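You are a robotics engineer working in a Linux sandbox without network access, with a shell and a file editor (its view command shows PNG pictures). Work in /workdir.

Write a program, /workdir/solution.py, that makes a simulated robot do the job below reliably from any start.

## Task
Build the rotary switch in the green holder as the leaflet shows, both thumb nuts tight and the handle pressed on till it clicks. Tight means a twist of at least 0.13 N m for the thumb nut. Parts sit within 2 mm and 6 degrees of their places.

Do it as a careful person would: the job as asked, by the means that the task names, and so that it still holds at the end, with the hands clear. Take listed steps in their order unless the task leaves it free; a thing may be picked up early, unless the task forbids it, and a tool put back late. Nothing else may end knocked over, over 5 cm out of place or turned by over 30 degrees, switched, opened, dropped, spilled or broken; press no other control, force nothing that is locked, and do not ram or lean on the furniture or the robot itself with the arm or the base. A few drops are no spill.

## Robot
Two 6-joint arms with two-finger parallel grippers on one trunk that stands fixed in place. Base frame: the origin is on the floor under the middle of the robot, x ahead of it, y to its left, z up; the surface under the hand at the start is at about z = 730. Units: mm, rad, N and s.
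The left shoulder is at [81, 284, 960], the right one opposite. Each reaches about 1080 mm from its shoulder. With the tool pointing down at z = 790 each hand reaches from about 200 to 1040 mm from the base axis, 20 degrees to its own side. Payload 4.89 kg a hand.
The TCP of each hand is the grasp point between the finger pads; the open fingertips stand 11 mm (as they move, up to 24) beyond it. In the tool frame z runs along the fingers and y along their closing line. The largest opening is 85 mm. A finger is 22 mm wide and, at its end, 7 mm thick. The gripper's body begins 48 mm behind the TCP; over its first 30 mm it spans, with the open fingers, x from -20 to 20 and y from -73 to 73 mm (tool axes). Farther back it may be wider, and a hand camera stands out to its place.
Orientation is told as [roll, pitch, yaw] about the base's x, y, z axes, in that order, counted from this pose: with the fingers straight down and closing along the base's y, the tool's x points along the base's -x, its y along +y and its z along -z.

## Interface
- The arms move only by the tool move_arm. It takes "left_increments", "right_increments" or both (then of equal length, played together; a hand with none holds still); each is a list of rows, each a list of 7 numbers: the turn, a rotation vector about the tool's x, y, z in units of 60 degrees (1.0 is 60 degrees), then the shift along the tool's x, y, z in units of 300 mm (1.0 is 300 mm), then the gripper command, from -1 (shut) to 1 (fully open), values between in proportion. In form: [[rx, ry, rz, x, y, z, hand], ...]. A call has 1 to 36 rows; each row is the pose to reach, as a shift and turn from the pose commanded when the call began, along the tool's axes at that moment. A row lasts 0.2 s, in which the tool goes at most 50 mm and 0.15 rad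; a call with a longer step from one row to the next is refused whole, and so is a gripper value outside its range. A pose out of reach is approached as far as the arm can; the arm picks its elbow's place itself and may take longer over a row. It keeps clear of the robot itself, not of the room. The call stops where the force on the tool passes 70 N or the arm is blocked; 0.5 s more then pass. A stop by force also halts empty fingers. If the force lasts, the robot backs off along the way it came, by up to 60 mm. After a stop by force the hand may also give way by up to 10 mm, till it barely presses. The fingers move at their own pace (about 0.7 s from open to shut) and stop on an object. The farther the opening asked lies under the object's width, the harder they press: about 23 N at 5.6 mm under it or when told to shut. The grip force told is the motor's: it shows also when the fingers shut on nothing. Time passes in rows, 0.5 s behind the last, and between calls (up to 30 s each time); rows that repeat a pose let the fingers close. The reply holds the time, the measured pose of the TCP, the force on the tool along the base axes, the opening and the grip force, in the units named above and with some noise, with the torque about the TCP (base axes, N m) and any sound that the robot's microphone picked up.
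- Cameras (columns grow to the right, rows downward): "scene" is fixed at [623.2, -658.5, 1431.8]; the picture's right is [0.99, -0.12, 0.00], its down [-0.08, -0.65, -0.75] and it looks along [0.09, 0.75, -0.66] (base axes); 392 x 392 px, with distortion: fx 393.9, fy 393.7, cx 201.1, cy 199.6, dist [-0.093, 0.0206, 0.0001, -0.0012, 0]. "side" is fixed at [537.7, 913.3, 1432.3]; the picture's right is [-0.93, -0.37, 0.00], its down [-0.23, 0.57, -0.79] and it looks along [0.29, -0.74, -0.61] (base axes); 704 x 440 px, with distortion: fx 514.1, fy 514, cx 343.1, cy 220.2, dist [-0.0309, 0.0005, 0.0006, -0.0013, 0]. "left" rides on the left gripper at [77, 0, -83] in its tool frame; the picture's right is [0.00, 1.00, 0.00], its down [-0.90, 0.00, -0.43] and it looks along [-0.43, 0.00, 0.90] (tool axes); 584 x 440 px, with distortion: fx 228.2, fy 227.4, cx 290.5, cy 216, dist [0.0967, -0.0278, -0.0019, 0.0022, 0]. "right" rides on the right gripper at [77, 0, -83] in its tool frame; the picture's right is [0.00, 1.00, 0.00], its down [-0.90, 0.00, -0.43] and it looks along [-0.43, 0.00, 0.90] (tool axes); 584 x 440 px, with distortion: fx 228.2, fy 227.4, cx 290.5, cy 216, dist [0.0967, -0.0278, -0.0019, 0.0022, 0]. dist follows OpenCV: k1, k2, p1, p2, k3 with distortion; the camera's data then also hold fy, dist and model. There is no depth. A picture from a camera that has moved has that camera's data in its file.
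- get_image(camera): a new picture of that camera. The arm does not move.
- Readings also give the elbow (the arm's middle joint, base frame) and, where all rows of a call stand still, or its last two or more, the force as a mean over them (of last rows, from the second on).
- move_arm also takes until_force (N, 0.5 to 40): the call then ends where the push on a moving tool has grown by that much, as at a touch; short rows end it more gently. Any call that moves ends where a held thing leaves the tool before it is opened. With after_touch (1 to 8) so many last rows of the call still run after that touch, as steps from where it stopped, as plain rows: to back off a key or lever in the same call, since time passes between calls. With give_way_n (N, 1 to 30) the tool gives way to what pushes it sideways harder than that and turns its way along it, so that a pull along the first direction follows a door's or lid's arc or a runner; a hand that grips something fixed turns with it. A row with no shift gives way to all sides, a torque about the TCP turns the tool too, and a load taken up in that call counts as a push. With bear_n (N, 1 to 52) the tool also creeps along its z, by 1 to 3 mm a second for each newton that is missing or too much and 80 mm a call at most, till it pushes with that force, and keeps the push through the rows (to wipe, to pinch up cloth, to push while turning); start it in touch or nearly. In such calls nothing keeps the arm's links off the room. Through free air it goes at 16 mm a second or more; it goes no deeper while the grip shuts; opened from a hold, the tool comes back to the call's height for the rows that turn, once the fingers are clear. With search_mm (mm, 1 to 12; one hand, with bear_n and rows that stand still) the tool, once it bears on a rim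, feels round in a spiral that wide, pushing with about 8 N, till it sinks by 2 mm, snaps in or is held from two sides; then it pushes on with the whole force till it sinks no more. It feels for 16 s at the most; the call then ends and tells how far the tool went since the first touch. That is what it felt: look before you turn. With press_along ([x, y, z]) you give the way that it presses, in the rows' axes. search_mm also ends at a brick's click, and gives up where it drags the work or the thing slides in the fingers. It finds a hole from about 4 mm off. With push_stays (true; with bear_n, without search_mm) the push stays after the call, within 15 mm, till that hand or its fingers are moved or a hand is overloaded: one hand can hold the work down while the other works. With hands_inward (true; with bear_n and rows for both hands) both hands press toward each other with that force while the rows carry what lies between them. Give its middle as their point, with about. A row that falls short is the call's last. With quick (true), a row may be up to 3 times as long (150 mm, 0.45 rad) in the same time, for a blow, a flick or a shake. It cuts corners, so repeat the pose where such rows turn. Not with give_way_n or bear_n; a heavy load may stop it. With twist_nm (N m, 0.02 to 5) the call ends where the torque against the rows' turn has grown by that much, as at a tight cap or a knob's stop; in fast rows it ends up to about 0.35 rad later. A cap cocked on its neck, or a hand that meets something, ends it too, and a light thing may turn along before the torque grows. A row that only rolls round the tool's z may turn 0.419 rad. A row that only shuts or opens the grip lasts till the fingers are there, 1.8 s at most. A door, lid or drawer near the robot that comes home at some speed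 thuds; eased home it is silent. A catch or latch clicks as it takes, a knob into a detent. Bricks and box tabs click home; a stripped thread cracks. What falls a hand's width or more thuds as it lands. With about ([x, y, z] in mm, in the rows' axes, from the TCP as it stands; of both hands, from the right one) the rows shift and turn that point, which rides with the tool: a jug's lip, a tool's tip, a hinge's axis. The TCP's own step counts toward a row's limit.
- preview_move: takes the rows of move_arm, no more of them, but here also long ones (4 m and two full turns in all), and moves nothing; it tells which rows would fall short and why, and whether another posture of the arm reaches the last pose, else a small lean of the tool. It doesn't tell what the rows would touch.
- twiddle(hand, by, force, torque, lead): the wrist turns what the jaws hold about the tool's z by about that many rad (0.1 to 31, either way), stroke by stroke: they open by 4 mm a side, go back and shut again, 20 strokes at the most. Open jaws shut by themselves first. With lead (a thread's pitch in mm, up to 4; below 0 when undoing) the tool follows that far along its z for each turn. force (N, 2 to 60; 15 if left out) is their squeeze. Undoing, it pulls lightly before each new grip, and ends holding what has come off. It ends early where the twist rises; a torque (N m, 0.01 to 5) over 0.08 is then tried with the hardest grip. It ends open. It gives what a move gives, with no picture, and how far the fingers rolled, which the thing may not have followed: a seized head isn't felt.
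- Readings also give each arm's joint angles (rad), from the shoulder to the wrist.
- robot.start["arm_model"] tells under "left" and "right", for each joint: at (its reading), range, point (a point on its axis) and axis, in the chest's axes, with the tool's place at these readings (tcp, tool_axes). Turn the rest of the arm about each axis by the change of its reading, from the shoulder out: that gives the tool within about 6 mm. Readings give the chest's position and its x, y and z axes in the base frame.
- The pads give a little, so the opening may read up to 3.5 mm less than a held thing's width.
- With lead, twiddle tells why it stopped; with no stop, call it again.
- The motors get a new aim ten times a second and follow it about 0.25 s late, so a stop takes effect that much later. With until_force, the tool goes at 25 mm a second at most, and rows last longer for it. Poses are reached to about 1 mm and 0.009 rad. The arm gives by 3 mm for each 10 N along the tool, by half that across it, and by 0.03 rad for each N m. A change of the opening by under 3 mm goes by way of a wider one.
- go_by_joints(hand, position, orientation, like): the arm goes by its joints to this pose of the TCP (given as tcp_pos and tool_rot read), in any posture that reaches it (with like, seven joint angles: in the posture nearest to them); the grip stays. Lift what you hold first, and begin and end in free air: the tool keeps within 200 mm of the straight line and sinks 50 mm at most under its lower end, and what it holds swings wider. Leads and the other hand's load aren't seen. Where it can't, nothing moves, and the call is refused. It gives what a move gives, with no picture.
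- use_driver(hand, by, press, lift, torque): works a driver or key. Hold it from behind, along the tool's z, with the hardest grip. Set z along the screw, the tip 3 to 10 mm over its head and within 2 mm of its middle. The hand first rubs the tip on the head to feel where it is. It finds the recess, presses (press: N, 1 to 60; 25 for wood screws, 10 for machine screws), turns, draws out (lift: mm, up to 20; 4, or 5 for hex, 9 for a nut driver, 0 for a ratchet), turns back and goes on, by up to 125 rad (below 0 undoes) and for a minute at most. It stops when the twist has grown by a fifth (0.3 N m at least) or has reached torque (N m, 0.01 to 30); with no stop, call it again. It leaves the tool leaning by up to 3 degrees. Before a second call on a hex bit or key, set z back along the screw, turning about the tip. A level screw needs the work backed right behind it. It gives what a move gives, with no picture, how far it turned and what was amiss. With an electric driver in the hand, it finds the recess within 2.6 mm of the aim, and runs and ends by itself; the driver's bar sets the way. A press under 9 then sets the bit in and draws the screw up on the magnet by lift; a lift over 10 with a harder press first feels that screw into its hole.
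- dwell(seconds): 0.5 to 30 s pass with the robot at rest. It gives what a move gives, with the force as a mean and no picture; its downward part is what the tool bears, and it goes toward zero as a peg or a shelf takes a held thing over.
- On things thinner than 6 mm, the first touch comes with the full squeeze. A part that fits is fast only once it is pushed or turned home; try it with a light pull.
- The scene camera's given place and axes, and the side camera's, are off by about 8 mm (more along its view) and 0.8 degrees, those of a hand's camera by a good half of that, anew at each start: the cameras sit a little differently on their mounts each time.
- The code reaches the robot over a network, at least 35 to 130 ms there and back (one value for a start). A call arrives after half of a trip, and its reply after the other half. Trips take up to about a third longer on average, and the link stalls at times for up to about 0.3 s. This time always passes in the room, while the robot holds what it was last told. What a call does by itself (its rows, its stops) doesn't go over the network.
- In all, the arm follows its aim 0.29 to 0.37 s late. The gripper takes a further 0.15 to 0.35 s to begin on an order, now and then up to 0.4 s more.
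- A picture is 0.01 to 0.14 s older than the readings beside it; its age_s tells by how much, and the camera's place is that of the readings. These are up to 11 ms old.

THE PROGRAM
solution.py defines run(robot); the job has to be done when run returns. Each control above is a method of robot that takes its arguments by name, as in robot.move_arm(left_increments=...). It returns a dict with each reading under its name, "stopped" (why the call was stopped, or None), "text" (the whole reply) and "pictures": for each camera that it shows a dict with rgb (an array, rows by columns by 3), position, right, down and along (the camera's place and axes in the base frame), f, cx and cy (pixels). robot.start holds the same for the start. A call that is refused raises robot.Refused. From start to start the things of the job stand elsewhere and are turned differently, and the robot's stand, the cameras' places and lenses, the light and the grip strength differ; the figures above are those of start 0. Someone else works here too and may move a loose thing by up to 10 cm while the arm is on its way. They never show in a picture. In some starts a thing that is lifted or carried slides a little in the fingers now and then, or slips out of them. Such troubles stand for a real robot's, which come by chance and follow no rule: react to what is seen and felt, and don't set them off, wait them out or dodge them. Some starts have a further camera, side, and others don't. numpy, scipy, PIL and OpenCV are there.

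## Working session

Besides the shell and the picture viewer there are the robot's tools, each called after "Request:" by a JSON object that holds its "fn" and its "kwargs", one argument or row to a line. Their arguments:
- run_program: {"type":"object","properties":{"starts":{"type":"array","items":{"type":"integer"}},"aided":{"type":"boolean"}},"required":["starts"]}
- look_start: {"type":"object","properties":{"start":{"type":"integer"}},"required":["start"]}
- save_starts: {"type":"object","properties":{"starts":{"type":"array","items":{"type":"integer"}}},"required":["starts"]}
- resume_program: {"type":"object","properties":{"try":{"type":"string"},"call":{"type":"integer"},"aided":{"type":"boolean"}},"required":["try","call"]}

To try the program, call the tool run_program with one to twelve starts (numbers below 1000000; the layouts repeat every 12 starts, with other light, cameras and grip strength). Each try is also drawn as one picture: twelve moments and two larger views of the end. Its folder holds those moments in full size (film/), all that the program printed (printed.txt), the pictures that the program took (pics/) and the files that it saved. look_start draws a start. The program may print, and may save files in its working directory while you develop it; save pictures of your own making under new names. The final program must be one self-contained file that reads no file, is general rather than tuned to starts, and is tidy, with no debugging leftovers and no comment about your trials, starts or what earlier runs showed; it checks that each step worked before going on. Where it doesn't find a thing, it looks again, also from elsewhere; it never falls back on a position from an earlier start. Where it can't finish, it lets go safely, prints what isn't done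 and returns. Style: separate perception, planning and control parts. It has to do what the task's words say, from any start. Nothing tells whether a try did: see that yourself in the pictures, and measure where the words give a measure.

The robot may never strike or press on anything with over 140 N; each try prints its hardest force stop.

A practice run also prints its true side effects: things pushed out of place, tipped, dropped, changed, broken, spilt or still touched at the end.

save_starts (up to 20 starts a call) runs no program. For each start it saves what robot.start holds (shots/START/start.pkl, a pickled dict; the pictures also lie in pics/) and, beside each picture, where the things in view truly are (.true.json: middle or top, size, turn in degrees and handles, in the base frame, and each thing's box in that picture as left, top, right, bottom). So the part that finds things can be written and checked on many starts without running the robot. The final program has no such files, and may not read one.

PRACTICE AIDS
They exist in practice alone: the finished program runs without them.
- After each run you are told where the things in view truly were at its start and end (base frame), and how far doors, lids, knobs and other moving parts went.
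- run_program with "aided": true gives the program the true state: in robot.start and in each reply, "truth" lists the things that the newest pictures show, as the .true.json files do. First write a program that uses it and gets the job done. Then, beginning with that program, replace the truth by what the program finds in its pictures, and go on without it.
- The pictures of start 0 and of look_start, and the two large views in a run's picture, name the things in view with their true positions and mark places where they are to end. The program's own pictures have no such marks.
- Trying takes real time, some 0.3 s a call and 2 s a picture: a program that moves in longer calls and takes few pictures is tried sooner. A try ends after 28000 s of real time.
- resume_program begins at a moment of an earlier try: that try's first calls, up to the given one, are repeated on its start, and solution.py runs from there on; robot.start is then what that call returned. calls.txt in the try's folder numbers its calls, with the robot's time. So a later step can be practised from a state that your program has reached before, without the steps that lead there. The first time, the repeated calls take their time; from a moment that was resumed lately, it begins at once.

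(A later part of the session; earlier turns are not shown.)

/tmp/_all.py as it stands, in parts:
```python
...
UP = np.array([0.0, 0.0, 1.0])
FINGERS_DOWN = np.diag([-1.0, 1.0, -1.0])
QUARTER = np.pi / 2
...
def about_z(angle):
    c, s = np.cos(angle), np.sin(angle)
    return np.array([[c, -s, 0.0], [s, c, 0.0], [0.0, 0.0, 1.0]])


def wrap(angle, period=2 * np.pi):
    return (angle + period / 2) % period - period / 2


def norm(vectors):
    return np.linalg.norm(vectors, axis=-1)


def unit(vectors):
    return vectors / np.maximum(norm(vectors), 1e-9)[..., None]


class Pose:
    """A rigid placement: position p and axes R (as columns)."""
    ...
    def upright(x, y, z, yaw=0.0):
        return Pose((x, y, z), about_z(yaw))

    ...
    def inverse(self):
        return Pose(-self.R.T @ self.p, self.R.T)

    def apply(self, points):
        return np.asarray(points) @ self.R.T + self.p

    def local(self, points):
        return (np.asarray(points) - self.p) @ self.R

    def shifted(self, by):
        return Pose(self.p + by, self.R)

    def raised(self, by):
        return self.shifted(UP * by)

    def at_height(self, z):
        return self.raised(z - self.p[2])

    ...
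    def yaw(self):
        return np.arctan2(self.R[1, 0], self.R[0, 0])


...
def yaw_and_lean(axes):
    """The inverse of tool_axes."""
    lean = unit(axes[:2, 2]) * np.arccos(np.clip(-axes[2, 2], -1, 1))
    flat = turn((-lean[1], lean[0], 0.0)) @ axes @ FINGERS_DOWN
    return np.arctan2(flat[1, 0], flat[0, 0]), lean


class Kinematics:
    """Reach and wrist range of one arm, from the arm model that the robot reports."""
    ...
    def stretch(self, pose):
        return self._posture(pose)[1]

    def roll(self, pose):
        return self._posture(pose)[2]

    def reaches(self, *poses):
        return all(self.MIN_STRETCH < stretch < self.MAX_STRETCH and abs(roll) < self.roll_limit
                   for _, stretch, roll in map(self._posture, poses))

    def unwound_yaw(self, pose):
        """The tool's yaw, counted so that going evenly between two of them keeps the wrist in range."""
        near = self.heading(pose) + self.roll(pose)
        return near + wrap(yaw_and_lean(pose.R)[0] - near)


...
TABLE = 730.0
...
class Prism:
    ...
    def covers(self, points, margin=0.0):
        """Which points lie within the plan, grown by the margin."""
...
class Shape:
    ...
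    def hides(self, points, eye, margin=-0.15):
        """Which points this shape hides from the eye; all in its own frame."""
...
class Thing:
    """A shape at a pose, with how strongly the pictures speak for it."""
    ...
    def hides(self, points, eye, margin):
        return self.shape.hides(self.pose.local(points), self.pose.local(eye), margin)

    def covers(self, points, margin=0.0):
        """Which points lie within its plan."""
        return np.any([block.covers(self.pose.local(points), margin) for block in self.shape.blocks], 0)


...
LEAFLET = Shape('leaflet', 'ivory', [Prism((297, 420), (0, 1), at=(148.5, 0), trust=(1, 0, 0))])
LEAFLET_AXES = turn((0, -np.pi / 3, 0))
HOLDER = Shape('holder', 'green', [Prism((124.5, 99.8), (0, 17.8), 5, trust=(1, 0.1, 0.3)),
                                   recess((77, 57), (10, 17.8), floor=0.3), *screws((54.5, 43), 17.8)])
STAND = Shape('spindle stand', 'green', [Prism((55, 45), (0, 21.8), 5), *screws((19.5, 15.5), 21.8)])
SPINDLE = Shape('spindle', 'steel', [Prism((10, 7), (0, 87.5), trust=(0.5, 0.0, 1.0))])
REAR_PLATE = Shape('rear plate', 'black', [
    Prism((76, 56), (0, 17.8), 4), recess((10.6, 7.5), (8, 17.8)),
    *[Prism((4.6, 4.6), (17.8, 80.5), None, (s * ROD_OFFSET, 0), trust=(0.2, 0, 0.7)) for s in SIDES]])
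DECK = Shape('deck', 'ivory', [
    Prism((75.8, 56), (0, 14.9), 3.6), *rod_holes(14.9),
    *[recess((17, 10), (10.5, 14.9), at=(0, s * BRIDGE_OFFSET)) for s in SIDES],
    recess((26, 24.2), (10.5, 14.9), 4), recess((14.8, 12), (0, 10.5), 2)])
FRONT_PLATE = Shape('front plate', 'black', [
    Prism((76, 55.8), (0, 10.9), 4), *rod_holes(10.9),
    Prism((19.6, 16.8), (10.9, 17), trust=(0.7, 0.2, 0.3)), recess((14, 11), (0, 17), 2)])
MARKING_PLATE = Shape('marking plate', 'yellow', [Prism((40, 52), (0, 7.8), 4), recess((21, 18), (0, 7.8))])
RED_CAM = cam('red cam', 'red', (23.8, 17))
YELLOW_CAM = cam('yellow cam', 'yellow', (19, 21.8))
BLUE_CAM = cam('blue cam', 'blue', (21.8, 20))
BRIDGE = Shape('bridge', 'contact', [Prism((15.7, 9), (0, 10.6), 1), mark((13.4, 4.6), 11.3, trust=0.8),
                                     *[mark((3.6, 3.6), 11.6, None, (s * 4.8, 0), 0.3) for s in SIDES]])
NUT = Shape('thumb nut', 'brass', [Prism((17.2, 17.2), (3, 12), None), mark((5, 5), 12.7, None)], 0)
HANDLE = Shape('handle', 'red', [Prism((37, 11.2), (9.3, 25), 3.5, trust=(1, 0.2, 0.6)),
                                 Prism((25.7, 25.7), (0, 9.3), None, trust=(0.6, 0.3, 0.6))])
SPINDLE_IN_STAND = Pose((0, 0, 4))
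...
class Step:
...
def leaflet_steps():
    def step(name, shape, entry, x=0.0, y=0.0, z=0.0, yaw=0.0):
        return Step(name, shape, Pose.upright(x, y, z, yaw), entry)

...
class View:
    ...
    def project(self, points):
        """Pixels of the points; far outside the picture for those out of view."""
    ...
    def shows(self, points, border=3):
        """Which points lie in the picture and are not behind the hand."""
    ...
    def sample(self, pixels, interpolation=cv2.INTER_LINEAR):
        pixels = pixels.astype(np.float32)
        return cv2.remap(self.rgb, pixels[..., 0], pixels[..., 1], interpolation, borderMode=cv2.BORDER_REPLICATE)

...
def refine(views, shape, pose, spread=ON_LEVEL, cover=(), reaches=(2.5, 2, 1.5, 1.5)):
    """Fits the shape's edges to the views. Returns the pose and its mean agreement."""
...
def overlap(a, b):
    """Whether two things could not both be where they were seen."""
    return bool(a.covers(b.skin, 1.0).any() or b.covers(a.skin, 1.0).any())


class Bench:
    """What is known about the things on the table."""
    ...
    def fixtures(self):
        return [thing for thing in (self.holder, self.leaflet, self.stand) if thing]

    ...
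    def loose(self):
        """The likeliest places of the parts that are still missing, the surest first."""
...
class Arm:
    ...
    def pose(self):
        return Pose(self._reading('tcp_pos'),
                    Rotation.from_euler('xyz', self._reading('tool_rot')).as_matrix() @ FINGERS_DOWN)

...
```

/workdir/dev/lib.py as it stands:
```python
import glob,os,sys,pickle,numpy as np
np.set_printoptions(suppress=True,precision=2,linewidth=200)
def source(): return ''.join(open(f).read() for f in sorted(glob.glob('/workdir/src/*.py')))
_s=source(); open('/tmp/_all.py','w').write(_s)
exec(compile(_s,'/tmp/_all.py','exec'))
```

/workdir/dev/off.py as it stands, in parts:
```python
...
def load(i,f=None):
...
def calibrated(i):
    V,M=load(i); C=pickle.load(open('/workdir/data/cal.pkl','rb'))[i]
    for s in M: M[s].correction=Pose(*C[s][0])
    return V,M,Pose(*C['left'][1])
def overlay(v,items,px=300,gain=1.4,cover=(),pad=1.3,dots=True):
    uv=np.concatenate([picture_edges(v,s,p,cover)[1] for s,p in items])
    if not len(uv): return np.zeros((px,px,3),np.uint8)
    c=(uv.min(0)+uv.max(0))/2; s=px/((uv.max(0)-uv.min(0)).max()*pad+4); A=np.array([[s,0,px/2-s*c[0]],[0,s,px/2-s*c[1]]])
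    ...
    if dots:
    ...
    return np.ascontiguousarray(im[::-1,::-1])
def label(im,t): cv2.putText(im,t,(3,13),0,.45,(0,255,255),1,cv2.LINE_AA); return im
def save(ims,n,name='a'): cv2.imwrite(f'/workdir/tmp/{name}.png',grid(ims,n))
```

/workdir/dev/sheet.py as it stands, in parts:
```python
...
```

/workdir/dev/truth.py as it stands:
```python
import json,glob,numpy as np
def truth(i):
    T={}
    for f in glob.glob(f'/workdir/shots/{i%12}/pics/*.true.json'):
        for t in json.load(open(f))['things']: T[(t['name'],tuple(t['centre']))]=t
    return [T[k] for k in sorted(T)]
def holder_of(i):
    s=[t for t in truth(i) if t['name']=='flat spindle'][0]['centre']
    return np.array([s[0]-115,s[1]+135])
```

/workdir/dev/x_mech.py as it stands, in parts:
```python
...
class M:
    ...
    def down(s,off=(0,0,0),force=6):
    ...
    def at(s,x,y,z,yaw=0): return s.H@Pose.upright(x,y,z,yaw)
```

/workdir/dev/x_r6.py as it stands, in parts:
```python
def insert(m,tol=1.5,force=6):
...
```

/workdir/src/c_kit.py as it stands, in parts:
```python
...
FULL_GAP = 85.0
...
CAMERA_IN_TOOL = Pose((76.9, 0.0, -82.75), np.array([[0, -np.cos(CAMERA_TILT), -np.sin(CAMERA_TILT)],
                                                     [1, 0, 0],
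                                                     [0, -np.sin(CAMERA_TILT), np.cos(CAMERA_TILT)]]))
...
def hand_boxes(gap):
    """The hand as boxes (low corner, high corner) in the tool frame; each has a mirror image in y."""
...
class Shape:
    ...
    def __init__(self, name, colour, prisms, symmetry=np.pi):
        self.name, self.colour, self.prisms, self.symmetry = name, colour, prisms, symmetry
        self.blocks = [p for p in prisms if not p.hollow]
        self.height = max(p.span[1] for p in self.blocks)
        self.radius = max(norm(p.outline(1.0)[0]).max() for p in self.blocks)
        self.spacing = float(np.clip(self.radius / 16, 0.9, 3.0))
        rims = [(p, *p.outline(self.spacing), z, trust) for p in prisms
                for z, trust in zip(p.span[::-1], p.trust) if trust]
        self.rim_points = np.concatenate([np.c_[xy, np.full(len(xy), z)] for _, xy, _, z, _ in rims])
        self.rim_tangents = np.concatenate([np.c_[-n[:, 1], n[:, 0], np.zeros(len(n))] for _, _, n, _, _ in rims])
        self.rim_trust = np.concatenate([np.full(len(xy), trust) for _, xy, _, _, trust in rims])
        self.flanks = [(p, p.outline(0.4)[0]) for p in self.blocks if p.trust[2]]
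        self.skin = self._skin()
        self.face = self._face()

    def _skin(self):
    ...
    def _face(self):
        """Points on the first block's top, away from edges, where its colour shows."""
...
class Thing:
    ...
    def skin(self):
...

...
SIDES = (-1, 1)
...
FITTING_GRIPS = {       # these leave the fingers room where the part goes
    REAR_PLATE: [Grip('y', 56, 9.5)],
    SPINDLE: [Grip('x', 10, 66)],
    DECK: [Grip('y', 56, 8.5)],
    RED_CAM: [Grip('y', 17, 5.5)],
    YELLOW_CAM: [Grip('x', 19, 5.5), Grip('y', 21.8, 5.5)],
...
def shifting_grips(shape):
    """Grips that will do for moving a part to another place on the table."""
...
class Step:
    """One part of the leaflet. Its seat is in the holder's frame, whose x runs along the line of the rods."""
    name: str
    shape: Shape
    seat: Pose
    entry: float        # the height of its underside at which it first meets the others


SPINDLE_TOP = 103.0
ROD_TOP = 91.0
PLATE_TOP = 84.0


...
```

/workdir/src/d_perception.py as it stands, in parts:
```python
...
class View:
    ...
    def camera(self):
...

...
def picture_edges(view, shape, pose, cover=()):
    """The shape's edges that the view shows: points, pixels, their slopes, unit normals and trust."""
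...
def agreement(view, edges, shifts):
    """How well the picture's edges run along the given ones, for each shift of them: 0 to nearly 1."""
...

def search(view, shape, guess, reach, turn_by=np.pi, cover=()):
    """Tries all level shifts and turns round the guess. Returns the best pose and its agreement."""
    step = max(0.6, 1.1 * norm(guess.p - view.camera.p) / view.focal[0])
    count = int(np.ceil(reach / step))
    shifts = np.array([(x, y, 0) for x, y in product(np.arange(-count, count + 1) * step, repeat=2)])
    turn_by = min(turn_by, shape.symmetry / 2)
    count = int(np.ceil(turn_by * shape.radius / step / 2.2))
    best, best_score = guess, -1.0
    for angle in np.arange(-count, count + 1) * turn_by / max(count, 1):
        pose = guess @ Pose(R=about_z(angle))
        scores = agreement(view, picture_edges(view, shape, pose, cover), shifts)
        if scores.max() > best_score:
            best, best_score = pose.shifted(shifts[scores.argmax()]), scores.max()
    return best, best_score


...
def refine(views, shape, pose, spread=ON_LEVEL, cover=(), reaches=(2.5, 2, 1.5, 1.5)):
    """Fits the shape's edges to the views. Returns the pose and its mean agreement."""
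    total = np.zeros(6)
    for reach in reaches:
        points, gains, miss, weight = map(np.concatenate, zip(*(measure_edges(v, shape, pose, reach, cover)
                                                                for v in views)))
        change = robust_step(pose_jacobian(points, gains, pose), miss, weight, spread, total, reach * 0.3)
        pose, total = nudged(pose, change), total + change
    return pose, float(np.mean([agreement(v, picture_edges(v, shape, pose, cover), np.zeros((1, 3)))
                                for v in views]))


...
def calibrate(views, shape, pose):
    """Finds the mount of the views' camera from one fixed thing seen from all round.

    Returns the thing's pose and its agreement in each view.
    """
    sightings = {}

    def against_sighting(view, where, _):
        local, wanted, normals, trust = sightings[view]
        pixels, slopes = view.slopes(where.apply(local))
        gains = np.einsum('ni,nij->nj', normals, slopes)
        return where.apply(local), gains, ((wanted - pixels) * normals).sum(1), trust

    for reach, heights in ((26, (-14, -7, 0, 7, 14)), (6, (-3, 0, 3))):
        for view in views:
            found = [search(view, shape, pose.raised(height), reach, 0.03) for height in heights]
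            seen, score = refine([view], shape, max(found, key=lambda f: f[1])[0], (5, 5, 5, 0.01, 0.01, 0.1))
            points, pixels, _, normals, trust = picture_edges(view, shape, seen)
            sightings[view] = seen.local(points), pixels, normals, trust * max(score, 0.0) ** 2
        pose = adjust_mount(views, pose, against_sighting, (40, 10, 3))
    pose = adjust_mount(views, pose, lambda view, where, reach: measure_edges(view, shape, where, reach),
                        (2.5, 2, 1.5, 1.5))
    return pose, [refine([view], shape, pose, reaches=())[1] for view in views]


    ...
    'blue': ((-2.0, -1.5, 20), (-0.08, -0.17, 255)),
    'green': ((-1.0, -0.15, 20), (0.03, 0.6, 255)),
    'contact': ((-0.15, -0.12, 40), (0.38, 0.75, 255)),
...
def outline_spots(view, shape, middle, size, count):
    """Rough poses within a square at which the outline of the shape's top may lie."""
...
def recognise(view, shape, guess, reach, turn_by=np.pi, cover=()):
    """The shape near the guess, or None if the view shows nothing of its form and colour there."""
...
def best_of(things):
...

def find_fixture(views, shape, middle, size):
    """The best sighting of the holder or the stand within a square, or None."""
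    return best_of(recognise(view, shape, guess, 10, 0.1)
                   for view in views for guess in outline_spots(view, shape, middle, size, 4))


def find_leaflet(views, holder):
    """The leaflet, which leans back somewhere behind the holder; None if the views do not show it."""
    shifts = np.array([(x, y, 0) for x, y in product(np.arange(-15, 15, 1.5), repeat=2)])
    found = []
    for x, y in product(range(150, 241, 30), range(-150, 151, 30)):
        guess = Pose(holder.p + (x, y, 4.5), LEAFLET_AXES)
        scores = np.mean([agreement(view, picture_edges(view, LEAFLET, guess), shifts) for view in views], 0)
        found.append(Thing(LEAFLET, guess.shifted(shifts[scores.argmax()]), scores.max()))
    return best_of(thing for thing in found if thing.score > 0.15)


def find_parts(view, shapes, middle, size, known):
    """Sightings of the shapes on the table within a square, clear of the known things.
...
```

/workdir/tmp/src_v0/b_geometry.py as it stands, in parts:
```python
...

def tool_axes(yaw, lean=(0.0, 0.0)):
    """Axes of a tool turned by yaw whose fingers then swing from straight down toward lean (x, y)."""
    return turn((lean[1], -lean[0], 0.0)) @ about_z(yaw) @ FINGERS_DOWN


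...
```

```bash
cd /workdir/dev; cat >> off.py <<'E'
SHAPES={s.name:s for s in (REAR_PLATE,DECK,RED_CAM,YELLOW_CAM,BLUE_CAM,BRIDGE,FRONT_PLATE,MARKING_PLATE,NUT,HANDLE,SPINDLE)}
def bench(i):
    D=pickle.load(open(f'/workdir/data/bench{i}.pkl','rb')); H=Pose(*D['H'])
    B=Bench(Thing(HOLDER,H),Thing(LEAFLET,Pose(D['L'],LEAFLET_AXES)),leaflet_steps()); B.stand=Thing(STAND,Pose.upright(*(H.p+(115,-135,0)),QUARTER))
    B.sightings=[[Thing(SHAPES[n],Pose(p,R),sc) for n,p,R,sc in s] for s in D['sight']]; B.specks=D['specks']
    B.sightings.append([Thing(SPINDLE,B.stand.pose@SPINDLE_IN_STAND)]*3)
    return B
E
python - <<'E'
from off import *
ims=[]
for i in range(12):
    B=bench(i); T=[np.array(t['centre'][:2]) for t in truth(i)]; TB=[np.array(t['centre'][:2]) for t in truth(i) if 'bridge' in t['name']]
    keep=B.loose(); line=[]; V=None
    for s in B.sightings:
        if s[0].shape is not BRIDGE: continue
        ok=min(norm(s[0].pose.p[:2]-c) for c in TB)<4
        ev=sum((t.score-.2)*w for t,w in zip(s,(1,.7,.3)))
        if not ok and any(overlap(s[0],k) for k in keep+B.fixtures[:1]+[B.stand] if k is not s[0]): continue
        if (ok and ev<.33) or (not ok and ev>.1):
            line.append(('T' if ok else 'F',(s[0].pose.p-B.holder.pose.p)[:2].round(),[round(t.score,2) for t in s]))
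            if V is None: V=calibrated(i)[0]
            v=max([v for n,v in V.items() if n.startswith('sur')],key=lambda v:refine([v],BRIDGE,s[0].pose,reaches=())[1] if v.shows(s[0].pose.p[None])[0] else -1)
            ims.append(label(overlay(v,[(BRIDGE,s[0].pose)],150,1.1,pad=3,dots=False),f'{i} {"T" if ok else "F"} {ev:.2f}'))
    print(i,line)
save(ims,11)
E
```

```text
0 [('F', array([160., 130.]), [0.36]), ('T', array([-199., -201.]), [0.41, 0.31]), ('F', array([167., -89.]), [0.3])]
1 [('T', array([ -37., -365.]), [0.42, 0.36])]
2 []
3 [('T', array([-190., -110.]), [0.41]), ('F', array([-81., 198.]), [0.31])]
4 [('T', array([ 46., 120.]), [0.47]), ('T', array([  63., -102.]), [0.48])]
5 [('T', array([ -33., -432.]), [0.4])]
6 [('F', array([-256.,   65.]), [0.32]), ('F', array([-239.,   39.]), [0.31])]
7 [('T', array([  18., -118.]), [0.51])]
8 [('T', array([  89., -360.]), [0.41, 0.37]), ('T', array([-163., -124.]), [0.34]), ('F', array([ 157., -130.]), [0.36])]
9 []
10 [('T', array([   1., -384.]), [0.34])]
11 []
```

View /workdir/tmp/a.png

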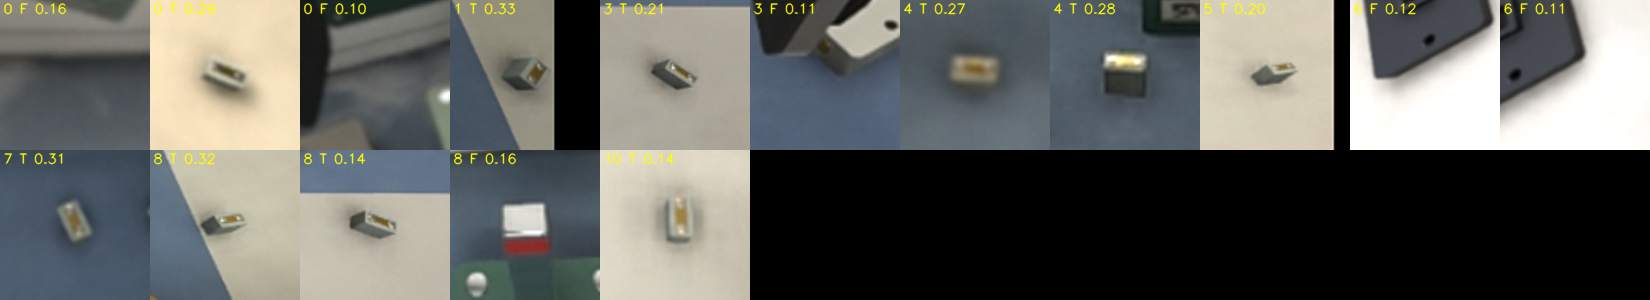

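```bash
cd /workdir; python - <<'E'
p='/workdir/src/d_perception.py'; s=open(p).read()
s=s.replace('''    return pose, float(np.mean([agreement(v, picture_edges(v, shape, pose, cover), np.zeros((1, 3)))
                                for v in views]))
''','''    return pose, float(np.mean([score_in(view, shape, pose, cover) for view in views]))
''')
s=s.replace('''def search(view, shape''','''def score_in(view, shape, pose, cover=()):
    return float(agreement(view, picture_edges(view, shape, pose, cover), np.zeros((1, 3)))[0])


def search(view, shape''')
s=s.replace("[refine([view], shape, pose, reaches=())[1] for view in views]","[score_in(view, shape, pose) for view in views]")
s=s.replace('''def find_fixture(views, shape, middle, size):
    """The best sighting of the holder or the stand within a square, or None."""
    return best_of(recognise(view, shape, guess, 10, 0.1)
                   for view in views for guess in outline_spots(view, shape, middle, size, 4))
''','''def cross_check(views, thing, known=()):
    """The thing fitted to the nearest views that show it. It scores what the two best of them give."""
    top = (thing.pose.p + UP * thing.shape.height / 2)[None]
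    views = [view for view in views if view.shows(top, 8)[0]
             and not any(other.hides(top, view.camera.p, 0.0)[0] for other in known)]
    views = sorted(views, key=lambda view: norm(view.camera.p - top[0]))[:4]
    if len(views) < 2:
        return Thing(thing.shape, thing.pose, 0.1 + thing.score / 2)
    pose, _ = refine(views, thing.shape, thing.pose, reaches=(2, 1.5))
    return Thing(thing.shape, pose, float(np.mean(sorted(score_in(v, thing.shape, pose) for v in views)[-2:])))


def find_fixture(views, shape, middle, size):
    """Sightings of the holder or the stand within a square."""
    return list(filter(None, (recognise(view, shape, guess, 10, 0.1)
                              for view in views for guess in outline_spots(view, shape, middle, size, 3))))
''')
s=s.replace("'green': ((-1.0, -0.15, 20), (0.03, 0.6, 255))","'green': ((-1.0, -0.08, 20), (0.03, 0.6, 255))")
open(p,'w').write(s)
E
cat > src/e_bench.py <<'E'


def distance_between(a, b):
    return norm((a.p - b.p)[:2])


def overlap(a, b):
    """Whether two things could not both be where they were seen."""
    return bool(distance_between(a.pose, b.pose) < a.shape.radius + b.shape.radius + 2
                and (a.covers(b.skin, 1.0).any() or b.covers(a.skin, 1.0).any()))


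def without_repeats(things):
    kept = []
    for thing in sorted(things, key=lambda t: -t.score):
        if not any(other.shape is thing.shape and distance_between(other.pose, thing.pose) < 5 for other in kept):
            kept.append(thing)
    return kept


class Bench:
    """What is known about the things on the table."""

    SIDE_LIMITS = (-580.0, 525.0)       # counted from the holder, the neighbours' tall things begin here
    KIT_LIMITS = (-520.0, 430.0)        # and their small ones here

    def __init__(self, holder, leaflet, steps):
        self.holder, self.leaflet = holder, leaflet
        self.stand = self.spindle = None
        self.missing = [step.shape for step in steps]
        self.fitted = []
        self.sightings = []
        self.specks = []

    @property
    def settled(self):
        """The things that stay where they are."""
        return [thing for thing in (self.holder, self.stand, *self.fitted) if thing]

    def seat(self, step):
        return self.holder.pose @ step.seat

    def note_stand(self, views):
        found = find_fixture(views[::2], STAND, self.holder.pose.p, 440)
        self.stand = best_of(cross_check(views, thing) for thing in without_repeats(found)
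                             if not overlap(thing, self.holder))
        if self.stand:
            self.spindle = Thing(SPINDLE, self.stand.pose @ SPINDLE_IN_STAND)

    def note(self, looks, size):
        """Takes in what views show within squares; looks are pairs of a view and its square's middle."""
        known = [self.leaflet, *self.settled, *filter(None, [self.spindle])]
        shapes = [shape for shape in dict.fromkeys(self.missing) if shape is not SPINDLE]
        found = []
        for view, middle in looks:
            things, places = find_parts(view, shapes, middle, size, known)
            found += filter(self._may_be_ours, things)
            self.specks += places
        views = [view for view, _ in looks]
        fresh = [cross_check(views, thing, known) for thing in without_repeats(found)]
        self.sightings = without_repeats(self.sightings + [thing for thing in fresh if thing.score > 0.2])

    def _may_be_ours(self, thing):
        side = thing.pose.p[1] - self.holder.pose.p[1]
        return thing.shape.radius > 25 or self.KIT_LIMITS[0] < side < self.KIT_LIMITS[1]

    def loose(self):
        """The parts that are still missing, where they most likely are; the surest first."""
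        parts = []
        for thing in self.sightings:
            wanted = sum(p.shape is thing.shape for p in parts) < self.missing.count(thing.shape)
            if wanted and not any(overlap(thing, other) for other in [*parts, *self.settled]):
                parts.append(thing)
        return [*filter(None, [self.spindle]), *parts]

    def forget(self, thing):
        """Drops all that was seen at the thing's place."""
        if thing.shape is SPINDLE:
            self.spindle = None
        self.sightings = [other for other in self.sightings if not thing.covers(other.pose.p, 3.0)]
        self.specks = [place for place in self.specks if not thing.covers(place, 8.0)]

    def confirm(self, thing):
        """Takes the thing as surely there."""
        self.forget(thing)
        if thing.shape is SPINDLE:
            self.spindle = thing
        else:
            self.sightings.insert(0, thing)
        thing.score = 1.0

    def mark_fitted(self, thing):
        self.fitted.append(thing)
        self.missing.remove(thing.shape)

    def surroundings(self):
        """Points on the leaflet, on the cheeks that prop it, and on the bounds toward the neighbours."""
        board = self.leaflet.skin
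        rim = board[np.abs(self.leaflet.pose.local(board)[:, 1]) > 209][::8]
        cheeks = np.concatenate([rim - UP * drop for drop in range(12, 260, 12)])
        bounds = [(x, y, z) for x in range(-100, 400, 20) for y in self.SIDE_LIMITS for z in range(40, 340, 20)]
        return np.concatenate([board, cheeks[cheeks[:, 2] > TABLE], self.holder.pose.p + bounds])

    def obstacles(self, without=None):
        """Points on everything that the hand has to keep clear of."""
        things = [thing for thing in self.settled + self.loose() if thing is not without]
        return np.concatenate([self.surroundings(), *(thing.skin for thing in things)])
E
cd dev; python - <<'E'
s=open('off.py').read(); s=s[:s.index('def bench(i)')]
s+='''def bench(i):
    D=pickle.load(open(f'/workdir/data/bench{i}.pkl','rb')); H=Pose(*D['H'])
    B=Bench(Thing(HOLDER,H),Thing(LEAFLET,Pose(D['L'],LEAFLET_AXES)),leaflet_steps()); B.stand=Thing(STAND,Pose(*D['S']))
    B.sightings=[Thing(SHAPES[n],Pose(p,R),sc) for n,p,R,sc in D['sight']]; B.specks=D['specks']
    B.spindle=Thing(SPINDLE,B.stand.pose@SPINDLE_IN_STAND)
    return B
'''
open('off.py','w').write(s)
E
cat > t_bench.py <<'E'
from off import *
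N={'contact deck':'deck','contact bridge':'bridge'}
for i in map(int,sys.argv[1:]):
    V,M,H=calibrated(i); t0=time.time(); ov=[V['over_left'],V['over_right']]
    L=find_leaflet(ov,H)
    cal=[v for n,v in V.items() if n.startswith('cal')]
    B=Bench(Thing(HOLDER,H),L,leaflet_steps()); B.note_stand(cal); S=B.stand
    t1=time.time()
    B.note([(v,H.p+((-220,-30,160)[int(n[-2])],(-340,-115,110,335)[int(n[-1])],0)) for n,v in V.items() if n.startswith('sur')],380)
    pickle.dump(dict(H=(H.p,H.R),L=L.pose.p,S=(S.pose.p,S.pose.R),sight=[(t.shape.name,t.pose.p,t.pose.R,t.score) for t in B.sightings],specks=B.specks),open(f'/workdir/data/bench{i}.pkl','wb'))
    parts=B.loose(); bad=[]
    for t in truth(i):
        if t['name']=='flat spindle': continue
        n=N.get(t['name'],t['name']); c=np.array(t['centre'][:2])
        if not any(p.shape.name==n and norm(p.pose.p[:2]-c)<2 and abs(wrap(p.pose.yaw-np.radians(t['yaw']),np.pi))<.15 for p in parts): bad.append((n,c-H.p[:2]))
    rest=[t for t in B.sightings if t not in parts and not any(overlap(t,p) for p in parts+B.settled)]
    riv=max([(t.score-p.score,t.shape.name,p.shape.name) for t in B.sightings for p in parts if t not in parts and overlap(t,p)])
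    print(i,'stand',(S.pose.p-H.p)[:2],round(np.degrees(S.pose.yaw),1),round(S.score,2),'%.0fs %.0fs'%(t1-t0,time.time()-t1),len(parts),'missed',bad,'weakest',[(p.shape.name,round(p.score,2)) for p in parts[-1:]],'false',[(p.shape.name,round(p.score,2)) for p in rest[:1]],'rival %.2f %s/%s'%riv)
E
(OMP_NUM_THREADS=1 python t_bench.py 0 1 2 3 4 5 > /tmp/o1 2>&1 & OMP_NUM_THREADS=1 python t_bench.py 6 7 8 9 10 11 > /tmp/o2 2>&1; wait); cat /tmp/o1 /tmp/o2
```

```text
0 stand [ 114.8  -135.05] 89.9 0.58 10s 34s 19 missed [] weakest [('bridge', 0.36)] false [('bridge', 0.27)] rival -0.22 yellow cam/thumb nut
1 stand [ 114.95 -135.03] 90.0 0.63 10s 35s 19 missed [] weakest [('bridge', 0.42)] false [('rear plate', 0.26)] rival -0.27 yellow cam/thumb nut
Traceback (most recent call last):
  File "/workdir/dev/t_bench.py", line 10, in <module>
    pickle.dump(dict(H=(H.p,H.R),L=L.pose.p,S=(S.pose.p,S.pose.R),sight=[(t.shape.name,t.pose.p,t.pose.R,t.score) for t in B.sightings],specks=B.specks),open(f'/workdir/data/bench{i}.pkl','wb'))
                                               ^^^^^^
AttributeError: 'NoneType' object has no attribute 'pose'
6 stand [ 115.08 -135.  ] 89.9 0.63 11s 36s 19 missed [] weakest [('bridge', 0.48)] false [('front plate', 0.23)] rival -0.15 blue cam/bridge
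7 stand [ 115.17 -135.43] 89.9 0.6 10s 38s 19 missed [] weakest [('bridge', 0.42)] false [('bridge', 0.23)] rival -0.12 thumb nut/yellow cam
8 stand [ 115.2  -134.92] 90.1 0.66 11s 35s 19 missed [] weakest [('bridge', 0.41)] false [] rival -0.22 thumb nut/bridge
9 stand [ 115.25 -135.29] 90.0 0.59 10s 35s 19 missed [] weakest [('bridge', 0.49)] false [('bridge', 0.24)] rival -0.21 thumb nut/bridge
10 stand [ 115.1  -135.24] 89.9 0.63 12s 39s 19 missed [('bridge', array([   3.06, -384.94]))] weakest [('bridge', 0.27)] false [] rival -0.29 yellow cam/thumb nut
11 stand [ 115.1  -135.02] 89.9 0.66 11s 36s 19 missed [] weakest [('bridge', 0.52)] false [('rear plate', 0.23)] rival -0.24 thumb nut/bridge
```

```bash
cd /workdir/dev; python - <<'E'
from off import *
for i in range(12):
    V,M,H=calibrated(i); S=Pose.upright(*(H.p+(115,-135,0)),QUARTER); out=[]
    for sh,P in ((HOLDER,H),(STAND,S)):
        vals=[]
        for n,v in V.items():
            if n=='scene': continue
            f=P.apply(sh.face); f=f[v.shows(f)]
            if len(f)>.6*len(sh.face):
                rgb=np.median(v.sample(v.project(f)[None])[0],0); l=np.log(rgb+8); vals.append((l[0]-l[1],l[1]-l[2]))
        vals=np.array(vals); out+=[len(vals),vals.min(0),vals.max(0)]
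    cal=[v for n,v in V.items() if n.startswith('cal')]
    print(i,*out,np.array([score_in(v,STAND,S) for v in cal]))
E
```

```text
0 16 [-0.32  0.13] [-0.06  0.21] 10 [-0.31  0.13] [-0.07  0.2 ] [0.51 0.55 0.   0.37 0.   0.   0.52 0.34 0.   0.62 0.   0.32]
1 16 [-0.33  0.08] [-0.2   0.12] 10 [-0.35  0.09] [-0.21  0.11] [0.61 0.64 0.01 0.36 0.   0.   0.6  0.42 0.05 0.59 0.   0.03]
2 16 [-0.24  0.17] [-0.13  0.22] 11 [-0.25  0.13] [-0.12  0.22] [0.49 0.67 0.   0.2  0.   0.   0.51 0.17 0.61 0.53 0.   0.06]
3 17 [-0.31  0.06] [-0.22  0.1 ] 14 [-0.35  0.05] [-0.18  0.1 ] [0.72 0.59 0.03 0.59 0.   0.   0.55 0.16 0.   0.52 0.   0.65]
4 16 [-0.31  0.12] [-0.16  0.2 ] 9 [-0.33  0.11] [-0.2  0.2] [0.31 0.66 0.   0.04 0.   0.   0.62 0.49 0.61 0.61 0.   0.01]
5 16 [-0.27  0.09] [-0.17  0.13] 9 [-0.3   0.08] [-0.15  0.14] [0.2  0.64 0.   0.17 0.   0.   0.62 0.5  0.59 0.62 0.   0.03]
6 16 [-0.38  0.04] [-0.3   0.07] 11 [-0.4  0. ] [-0.14  0.07] [0.39 0.69 0.   0.14 0.   0.   0.56 0.33 0.56 0.55 0.   0.18]
7 16 [-0.35  0.05] [-0.24  0.1 ] 10 [-0.37  0.04] [-0.21  0.1 ] [0.47 0.57 0.   0.23 0.   0.   0.59 0.45 0.3  0.56 0.   0.02]
8 16 [-0.31  0.07] [-0.22  0.14] 9 [-0.34  0.11] [-0.22  0.14] [0.38 0.7  0.61 0.4  0.   0.   0.6  0.45 0.05 0.62 0.   0.37]
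9 16 [-0.28  0.08] [-0.18  0.16] 11 [-0.33  0.09] [-0.18  0.17] [0.49 0.67 0.11 0.61 0.   0.   0.59 0.3  0.01 0.55 0.   0.36]
10 16 [-0.32  0.04] [-0.18  0.12] 10 [-0.34  0.04] [-0.18  0.12] [0.23 0.55 0.62 0.15 0.   0.   0.64 0.62 0.43 0.59 0.   0.07]
11 16 [-0.26  0.05] [-0.07  0.18] 10 [-0.26  0.07] [-0.04  0.19] [0.41 0.68 0.   0.26 0.   0.   0.56 0.53 0.35 0.63 0.   0.12]
```

```bash
cd /workdir; python - <<'E'
p='/workdir/src/d_perception.py'; s=open(p).read()
a=s.index('def find_fixture'); b=s.index('def find_leaflet')
s=s[:a]+'''def find_fixture(looks, shape, size, known=()):
    """The holder or the stand, or None. Looks are pairs of a view and the middle of the square to search in it."""
    found = [recognise(view, shape, guess, 10, 0.1) for view, middle in looks
             for guess in outline_spots(view, shape, middle, size, 5)
             if not any(thing.covers(guess.p) for thing in known)]
    best = best_of(cross_check([view for view, _ in looks], thing) for thing in without_repeats(filter(None, found)))
    return best if best and best.score > 0.3 else None


'''+s[b:]
s=s.replace("'green': ((-1.0, -0.08, 20), (0.03, 0.6, 255))","'green': ((-1.0, -0.1, 20), (0.03, 0.6, 255))")
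s=s.replace('''def cross_check(''','''def without_repeats(things):
    kept = []
    for thing in sorted(things, key=lambda t: -t.score):
        if not any(other.shape is thing.shape and distance_between(other.pose, thing.pose) < 5 for other in kept):
            kept.append(thing)
    return kept


def cross_check(''')
open(p,'w').write(s)
p='/workdir/src/e_bench.py'; s=open(p).read()
a=s.index('def without_repeats'); b=s.index('class Bench')
s=s[:a]+s[b:]
s=s.replace('''def distance_between(a, b):
    return norm((a.p - b.p)[:2])


''','')
a=s.index('    def note_stand'); b=s.index('    def note(self')
s=s[:a]+s[b:]
s=s.replace('''        known = [self.leaflet, *self.settled, *filter(None, [self.spindle])]
''','''        if not self.stand:
            self.stand = find_fixture(looks, STAND, size, [self.holder, self.leaflet])
            self.spindle = self.stand and Thing(SPINDLE, self.stand.pose @ SPINDLE_IN_STAND)
        known = [self.leaflet, *self.settled, *filter(None, [self.spindle])]
''')
open(p,'w').write(s)
p='/workdir/src/b_geometry.py'; s=open(p).read()
s=s.replace('''def tool_axes(''','''def distance_between(a, b):
    """The level distance between two poses."""
    return norm((a.p - b.p)[:2])


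def tool_axes(''')
open(p,'w').write(s)
p='/workdir/dev/t_bench.py'; s=open(p).read()
s=s.replace("; B.note_stand(cal); S=B.stand","; U,_=load(i); h0=find_fixture([(U[n],np.array([750,50,TABLE])) for n in ('over_left','over_right')],HOLDER,600); print(h0.pose.p-H.p,round(h0.score,2),end=' ')").replace("    pickle.dump","    S=B.stand; pickle.dump")
open(p,'w').write(s)
E
cd dev; (OMP_NUM_THREADS=1 python t_bench.py 0 1 2 3 4 5 > /tmp/o1 2>&1 & OMP_NUM_THREADS=1 python t_bench.py 6 7 8 9 10 11 > /tmp/o2 2>&1; wait); cat /tmp/o1 /tmp/o2
```

```text
[-2.69  1.4   0.  ] 0.56 0 stand [ 115.06 -134.99] 90.0 0.6 3s 53s 19 missed [] weakest [('bridge', 0.36)] false [('bridge', 0.27)] rival -0.22 yellow cam/thumb nut
[2.2  2.06 0.  ] 0.53 1 stand [ 115.26 -134.87] 90.0 0.62 1s 49s 19 missed [] weakest [('bridge', 0.42)] false [('rear plate', 0.26)] rival -0.27 yellow cam/thumb nut
[3.67 1.88 0.  ] 0.58 2 stand [ 114.86 -135.02] 90.1 0.68 2s 54s 19 missed [] weakest [('bridge', 0.45)] false [('rear plate', 0.25)] rival -0.07 front plate/deck
[-9.27 -7.32 -0.  ] 0.36 3 stand [ 114.97 -134.8 ] 90.0 0.63 2s 52s 19 missed [] weakest [('blue cam', 0.42)] false [('rear plate', 0.24)] rival -0.24 rear plate/deck
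[-0.38  6.02  0.  ] 0.35 4 stand [ 114.43 -135.21] 89.9 0.65 2s 53s 19 missed [] weakest [('yellow cam', 0.47)] false [('rear plate', 0.24)] rival -0.17 thumb nut/yellow cam
[-2.51  1.8  -0.  ] 0.45 5 stand [ 114.87 -135.02] 89.9 0.56 2s 52s 19 missed [] weakest [('bridge', 0.4)] false [('bridge', 0.26)] rival -0.16 bridge/bridge
[-1.26  0.18  0.  ] 0.33 6 stand [ 114.88 -135.18] 90.0 0.64 3s 55s 19 missed [] weakest [('bridge', 0.48)] false [('front plate', 0.23)] rival -0.15 blue cam/bridge
[ 0.7  -4.93  0.  ] 0.4 7 stand [ 115.17 -135.35] 90.0 0.59 1s 52s 19 missed [] weakest [('bridge', 0.42)] false [('bridge', 0.23)] rival -0.12 thumb nut/yellow cam
[-16.01  -1.09   0.  ] 0.34 8 stand [ 114.97 -135.11] 90.0 0.64 1s 53s 19 missed [] weakest [('bridge', 0.41)] false [] rival -0.22 thumb nut/bridge
[-0.3   6.32 -0.  ] 0.37 9 stand [ 114.68 -135.36] 90.0 0.62 2s 50s 19 missed [] weakest [('bridge', 0.49)] false [('bridge', 0.24)] rival -0.21 thumb nut/bridge
[-1.79 -5.12 -0.  ] 0.65 10 stand [ 114.88 -135.14] 90.0 0.64 2s 53s 19 missed [('bridge', array([   3.06, -384.94]))] weakest [('bridge', 0.27)] false [] rival -0.29 yellow cam/thumb nut
[-4.58 -1.53 -0.  ] 0.37 11 stand [ 115.   -135.24] 90.1 0.64 2s 53s 19 missed [] weakest [('bridge', 0.52)] false [('rear plate', 0.23)] rival -0.24 thumb nut/bridge
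```

```bash
cd /workdir; python - <<'E'
p='/workdir/src/c_kit.py'; s=open(p).read()
s=s.replace('''        self.face = self._face()
''','''        self.box = np.array([self.skin.min(0), self.skin.max(0)])
        self.face = self._face()
''')
s=s.replace('''    entry: float        # the height of its underside at which it first meets the others
''','''    entry: float        # the height of its underside at which it first meets the others

    @property
    def waiting_height(self):
        """Where it is held for a last look before it goes down."""
        return (self.entry if self.shape in (REAR_PLATE, SPINDLE) else SPINDLE_TOP) + 9
''')
open(p,'w').write(s)
E
cat > src/f_planning.py <<'E'


# ======================================================================================
# Planning
# ======================================================================================

CLEAR_HEIGHT = TABLE + 115      # over everything that stands on the table
PARKING = {'left': Pose((420, 470, 1050), FINGERS_DOWN), 'right': Pose((420, -470, 1050), FINGERS_DOWN)}
HALF_TURN = Pose(R=about_z(np.pi))
RELEASE = 6.0                   # how much wider than a fitted part the fingers open
NUT_SWEEP = 1.7                 # a longer stroke would bring a finger to the spindle


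def line_of_poses(start, goal, yaws, shift, angle):
    """Poses from start (left out) to goal, at most shift and angle apart; yaws are both ends' yaws."""
    leans = [yaw_and_lean(p.R)[1] for p in (start, goal)]
    swing = np.hypot(yaws[1] - yaws[0], norm(leans[1] - leans[0])) * 1.05
    count = max(1, int(np.ceil(max(norm(goal.p - start.p) / shift, swing / angle))))
    return [Pose(start.p + (goal.p - start.p) * t,
                 tool_axes(yaws[0] + (yaws[1] - yaws[0]) * t, leans[0] + (leans[1] - leans[0]) * t))
            for t in np.arange(1, count + 1) / count]


def box_distance(points, boxes):
    outside = np.maximum(np.maximum(boxes[:, 0] - points[:, None], points[:, None] - boxes[:, 1]), 0)
    return float(norm(outside).min(initial=40.0))


def clearance(tool, gap, points, load=None):
    """The least distance from the hand and its load (a Thing in the tool frame) to any of the points."""
    local = tool.local(points)
    local = local[(np.abs(local[:, 0]) < 130) & (np.abs(local[:, 1]) < 110) & (local[:, 2] < 130)]
    room = box_distance(load.pose.local(local), load.shape.box[None]) if load else 40.0
    local[:, 1] = np.abs(local[:, 1])
    return min(room, box_distance(local[local[:, 2] < 50], hand_boxes(gap)))


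def lowest_point(tool, gap, load=None):
    corners = [(x, s * y, z) for box in hand_boxes(gap) for x, y, z in product(*box.T) for s in SIDES]
    if load:
        corners += list(load.pose.apply(list(product(*load.shape.box.T))))
    return tool.apply(corners)[:, 2].min()


def nearby(points, pose, distance=230):
    return points[norm((points - pose.p)[:, :2]) < distance]


def viewing_pose(kinematics, target, distance, obstacles, yaw=0.0, slant=(0.0, -0.35)):
    """A tool pose that shows the target at the given slant (x, y) from the camera's axis, or None.

    Of the poses that are in reach and clear, it is the one nearest to upright and to the given yaw.
    """
    ray = CAMERA_IN_TOOL.p + CAMERA_IN_TOOL.R @ unit(np.array([*slant, 1.0])) * distance
    outward = unit((target - kinematics.shoulder)[:2])
    options = sorted(product(np.arange(0, 0.8, 0.1), np.radians(np.arange(-180, 180, 20))),
                     key=lambda o: 4 * o[0] + abs(o[1]) / 2)
    for lean, change in options:
        axes = tool_axes(yaw + change, outward * lean)
        pose = Pose(target - axes @ ray, axes)
        pose = pose.raised(max(0.0, CLEAR_HEIGHT - lowest_point(pose, FULL_GAP)))
        if (kinematics.reaches(pose) and kinematics.stretch(pose) < 0.98
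                and clearance(pose, FULL_GAP, obstacles) > 25):
            return pose
    return None


def route(kinematics, start, goal, gap, obstacles, floor, load=None):
    """Poses from straight over start to straight over goal that clear all in between, or None.

    A load is carried no higher than it has to be. Where the straight way is shut, the hand draws back first.
    """
    ends = [(pose, clearance(pose, gap, obstacles, load)) for pose in (start, goal)]

    def safe_height(pose):
        margin = min(10.0, *(room + distance_between(pose, end) / 3 - 0.5 for end, room in ends))
        rise = floor - lowest_point(pose, gap, load)
        near = nearby(obstacles, pose)
        heights = pose.p[2] + (rise if load else max(rise, 0.0)) + np.arange(0, 200, 10)
        return next((z for z in heights if clearance(pose.at_height(z), gap, near, load) >= max(margin, 0.5)), 2000)

    for back_first, back_last in ((0, 0), (60, 0), (0, 60), (70, 70), (140, 0), (0, 140), (150, 150)):
        corners = [start, start.shifted((-back_first, 0, 0)), goal.shifted((-back_last, 0, 0)), goal]
        poses = [start]
        for a, b in zip(corners, corners[1:]):
            poses += line_of_poses(a, b, [kinematics.unwound_yaw(a), kinematics.unwound_yaw(b)], 22.0, 0.13)
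        heights = np.array([safe_height(pose) for pose in poses])
        heights[[0, -1]] = np.maximum(heights[[0, -1]], (start.p[2], goal.p[2]))
        heights = np.max([heights, np.r_[heights[1:], 0], np.r_[0, heights[:-1]]], 0)
        poses = [pose.at_height(z) for pose, z in zip(poses, heights)]
        if kinematics.reaches(*poses):
            return poses
    return None


@dataclass
class Pick:
    """One way of taking a part."""
    side: str
    grip: Grip
    hold: Pose          # the tool in the part's frame
    source: Pose        # the part, turned to the one of its like poses that the hold refers to
    opening: float
    cost: float


@dataclass
class Transfer:
    """A pick and where the part then goes: to its seat (final) or to a handier place on the table."""
    pick: Pick
    target: Pose
    final: bool


def like_poses(shape, pose):
    """The poses in which a part looks the same."""
    count = 2 if shape.symmetry else 12
    return [pose @ Pose(R=about_z(2 * np.pi * k / count)) for k in range(count)]


def hover_pose(shape, source, grip, hold):
    """Where the hand waits and looks before it takes a part: drawn back along its fingers."""
    tool = source @ hold
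    return tool.shifted(-tool.R[:, 2] * (shape.height - grip.tip + 24))


def lift_height(shape):
    return 26.0 if shape is SPINDLE else 14.0


class TransferPlanner:
    """Chooses the arm and the hold for a part, and a stop on the table if no one hold does it all."""

    def __init__(self, kinematics, bench):
        self.kinematics, self.bench = kinematics, bench

    def plan(self, parts, step, busy_side):
        """A transfer for one of the parts, straight to the seat if possible; None if none can be taken."""
        for planner in (self._to_seat, self._to_table):
            for part in parts:
                transfer = planner(part, step, self.bench.obstacles(part), busy_side)
                if transfer:
                    return part, transfer
        return None

    def resting_place(self, side, shape, hold, width, near):
        """Where a held part can be put down, or None."""
        obstacles = self.bench.obstacles()
        return next((place for place in self._free_places(shape, near, obstacles)
                     if self._put_down_cost(side, place @ hold, width, obstacles) is not None), None)

    def _strain(self, side, *poses):
        """A cost for poses near the arm's limits; None if one is beyond them or near the other hand."""
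        kinematics = self.kinematics[side]
        other = next(pose for name, pose in PARKING.items() if name != side)
        if not kinematics.reaches(*poses) or min(distance_between(pose, other) for pose in poses) < 270:
            return None
        return max(100 * max(kinematics.stretch(pose) - 0.96, 0) + 0.2 * abs(kinematics.roll(pose)) for pose in poses)

    def _picks(self, part, grips, pitches, obstacles, busy_side):
        obstacles, own, picks = nearby(obstacles, part.pose, 330), part.skin, []
        for side, (rank, grip), pitch, source in product(self.kinematics, enumerate(grips), pitches,
                                                         like_poses(part.shape, part.pose)):
            hold = grip.hold(pitch)
            tool, hover = source @ hold, hover_pose(part.shape, source, grip, hold)
            strain = self._strain(side, tool, hover, tool.raised(lift_height(part.shape) + 12))
            if strain is None or lowest_point(tool, grip.width) < TABLE + 1:
                continue
            way = [tool.shifted((hover.p - tool.p) * share) for share in (0.0, 0.3, 0.65, 1.0)]
            for extra in (22, 14, 8):
                opening = min(grip.width + extra, FULL_GAP)
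                room = min(clearance(pose, opening, obstacles) for pose in way)
                if room >= 3 + extra / 8 and clearance(tool, opening, own) >= 1.5:
                    cost = strain + 15 * abs(pitch) + 2 * rank + (22 - extra) / 8 + max(10 - room, 0) / 3
                    picks.append(Pick(side, grip, hold, source, opening, cost + 0.7 * (side != busy_side)))
                    break
        return sorted(picks, key=lambda pick: pick.cost)

    def _seats(self, step):
        seat = self.bench.seat(step)
        if step.shape is NUT:
            seat = seat @ Pose(R=about_z(NUT_SWEEP / 2))
        return [seat, seat @ HALF_TURN]

    def _to_seat(self, part, step, obstacles, busy_side):
        most = {NUT: 0, SPINDLE: 7}.get(step.shape, 2)
        near_seat = nearby(obstacles, self.bench.seat(step))
        options = []
        for pick in self._picks(part, FITTING_GRIPS[step.shape], np.arange(-most, most + 1) / 10, obstacles, busy_side):
            if options and pick.cost > min(cost for cost, _ in options):
                break
            for seat in self._seats(step):
                tool = seat @ pick.hold
                way = [tool.raised(z) for z in np.linspace(0, step.waiting_height - step.seat.p[2] + 8, 8)]
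                if step.shape is NUT:
                    way.append(tool @ Pose(R=about_z(NUT_SWEEP)))
                strain = self._strain(pick.side, *way)
                if strain is not None and min(clearance(pose, pick.grip.width + RELEASE, near_seat)
                                              for pose in way) >= 0.8:
                    options.append((pick.cost + strain, Transfer(pick, seat, True)))
        return min(options, key=lambda option: option[0])[1] if options else None

    def _free_places(self, shape, near, obstacles):
        """Poses on the open table before the holder, the handiest first."""
        holder = self.bench.holder.pose
        taken = np.concatenate([obstacles, np.reshape(self.bench.specks, (-1, 3))])[:, :2]
        places = [holder.p + (x, y, 0) for x in range(-250, -60, 20) for y in range(-260, 261, 20)]
        places = [place for place in places if norm(taken - place[:2]).min() > shape.radius + 32]
        places.sort(key=lambda place: norm(place - near.p) + norm(place - holder.p))
        return [Pose.upright(*place, holder.yaw + k * np.pi / 4) for place in places
                for k in (0, 4, 2, 6, 1, 3, 5, 7)]

    def _put_down_cost(self, side, tool, width, obstacles):
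        strain = self._strain(side, tool, tool.raised(50))
        if strain is not None and strain < 2 and clearance(tool, min(width + 14, FULL_GAP), obstacles) > 6:
            return strain
        return None

    def _to_table(self, part, step, obstacles, busy_side):
        if step.shape is SPINDLE:
            return None
        picks = self._picks(part, shifting_grips(step.shape), np.arange(-5, 6) * 0.16, obstacles, busy_side)[:6]
        for place in self._free_places(step.shape, part.pose, obstacles) if picks else ():
            pick = next((pick for pick in picks
                         if self._put_down_cost(pick.side, place @ pick.hold, pick.grip.width, obstacles) is not None),
                        None)
            if pick and self._to_seat(Thing(step.shape, place), step, obstacles, pick.side):
                return Transfer(pick, place, False)
        return None
E
cat > dev/t_plan.py <<'E'
from off import *
def kins(i):
    S=pickle.load(open(f'/workdir/shots/{i}/start.pkl','rb'))
    return {s:Kinematics(S['arm_model'][s],np.array(S['chest position'])) for s in ('left','right')}
def pitch(h): return round(float(norm(yaw_and_lean(h.R)[1])),2)
if __name__=='__main__':
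  for i in map(int,sys.argv[1:]):
    B=bench(i); K=kins(i); P=TransferPlanner(K,B); side='left'; out=[]; t0=time.time(); at=dict(PARKING)
    for st in leaflet_steps():
        txt=''
        for _ in range(3):
            r=P.plan([p for p in B.loose() if p.shape is st.shape],st,side)
            if r is None: txt+='NONE!!'; part=[p for p in B.loose() if p.shape is st.shape][0]; B.forget(part); B.mark_fitted(Thing(st.shape,B.seat(st))); break
            part,t=r; k=t.pick
            if k.side!=side:
                if route(K[side],at[side],PARKING[side],85,B.obstacles(),TABLE+37) is None: txt+='noPARK!!'
                at[side]=PARKING[side]
            side=k.side
            txt+=side[0].upper()+(f'p{pitch(k.hold)}' if pitch(k.hold) else '')+('' if k.opening-k.grip.width>20 else f'o{k.opening-k.grip.width:.0f}')+('*' if t.final and k.grip is not FITTING_GRIPS[st.shape][0] else '')+('' if t.final else '>')
            hv=hover_pose(st.shape,k.source,k.grip,k.hold)
            if route(K[side],at[side],hv,k.opening,B.obstacles(),TABLE+37) is None: txt+='noROUTE1!!'
            B.forget(part); load_=Thing(st.shape,k.hold.inverse())
            goal=(t.target.at_height(TABLE+(st.waiting_height if t.final else 14)))@k.hold
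            r=route(K[side],(k.source@k.hold).raised(lift_height(st.shape)),goal,k.grip.width,B.obstacles(),TABLE+30,load_)
            if r is None: txt+='noROUTE2!!'
            at[side]=goal
            if t.final: B.mark_fitted(Thing(st.shape,B.seat(st))); break
            B.confirm(Thing(st.shape,t.target))
        out.append(st.name.split()[0][:4]+':'+txt)
    print(i,'%.0fs'%(time.time()-t0),' '.join(out))
E
cd dev; (OMP_NUM_THREADS=1 python t_plan.py 0 1 2 3 4 5 > /tmp/o1 2>&1 & OMP_NUM_THREADS=1 python t_plan.py 6 7 8 9 10 11 > /tmp/o2 2>&1; wait); cat /tmp/o1 /tmp/o2
```

```text
Still running in the background as job /tmp/bash_jobs.1000/69b98c3b9ccb (pid 3235).
```

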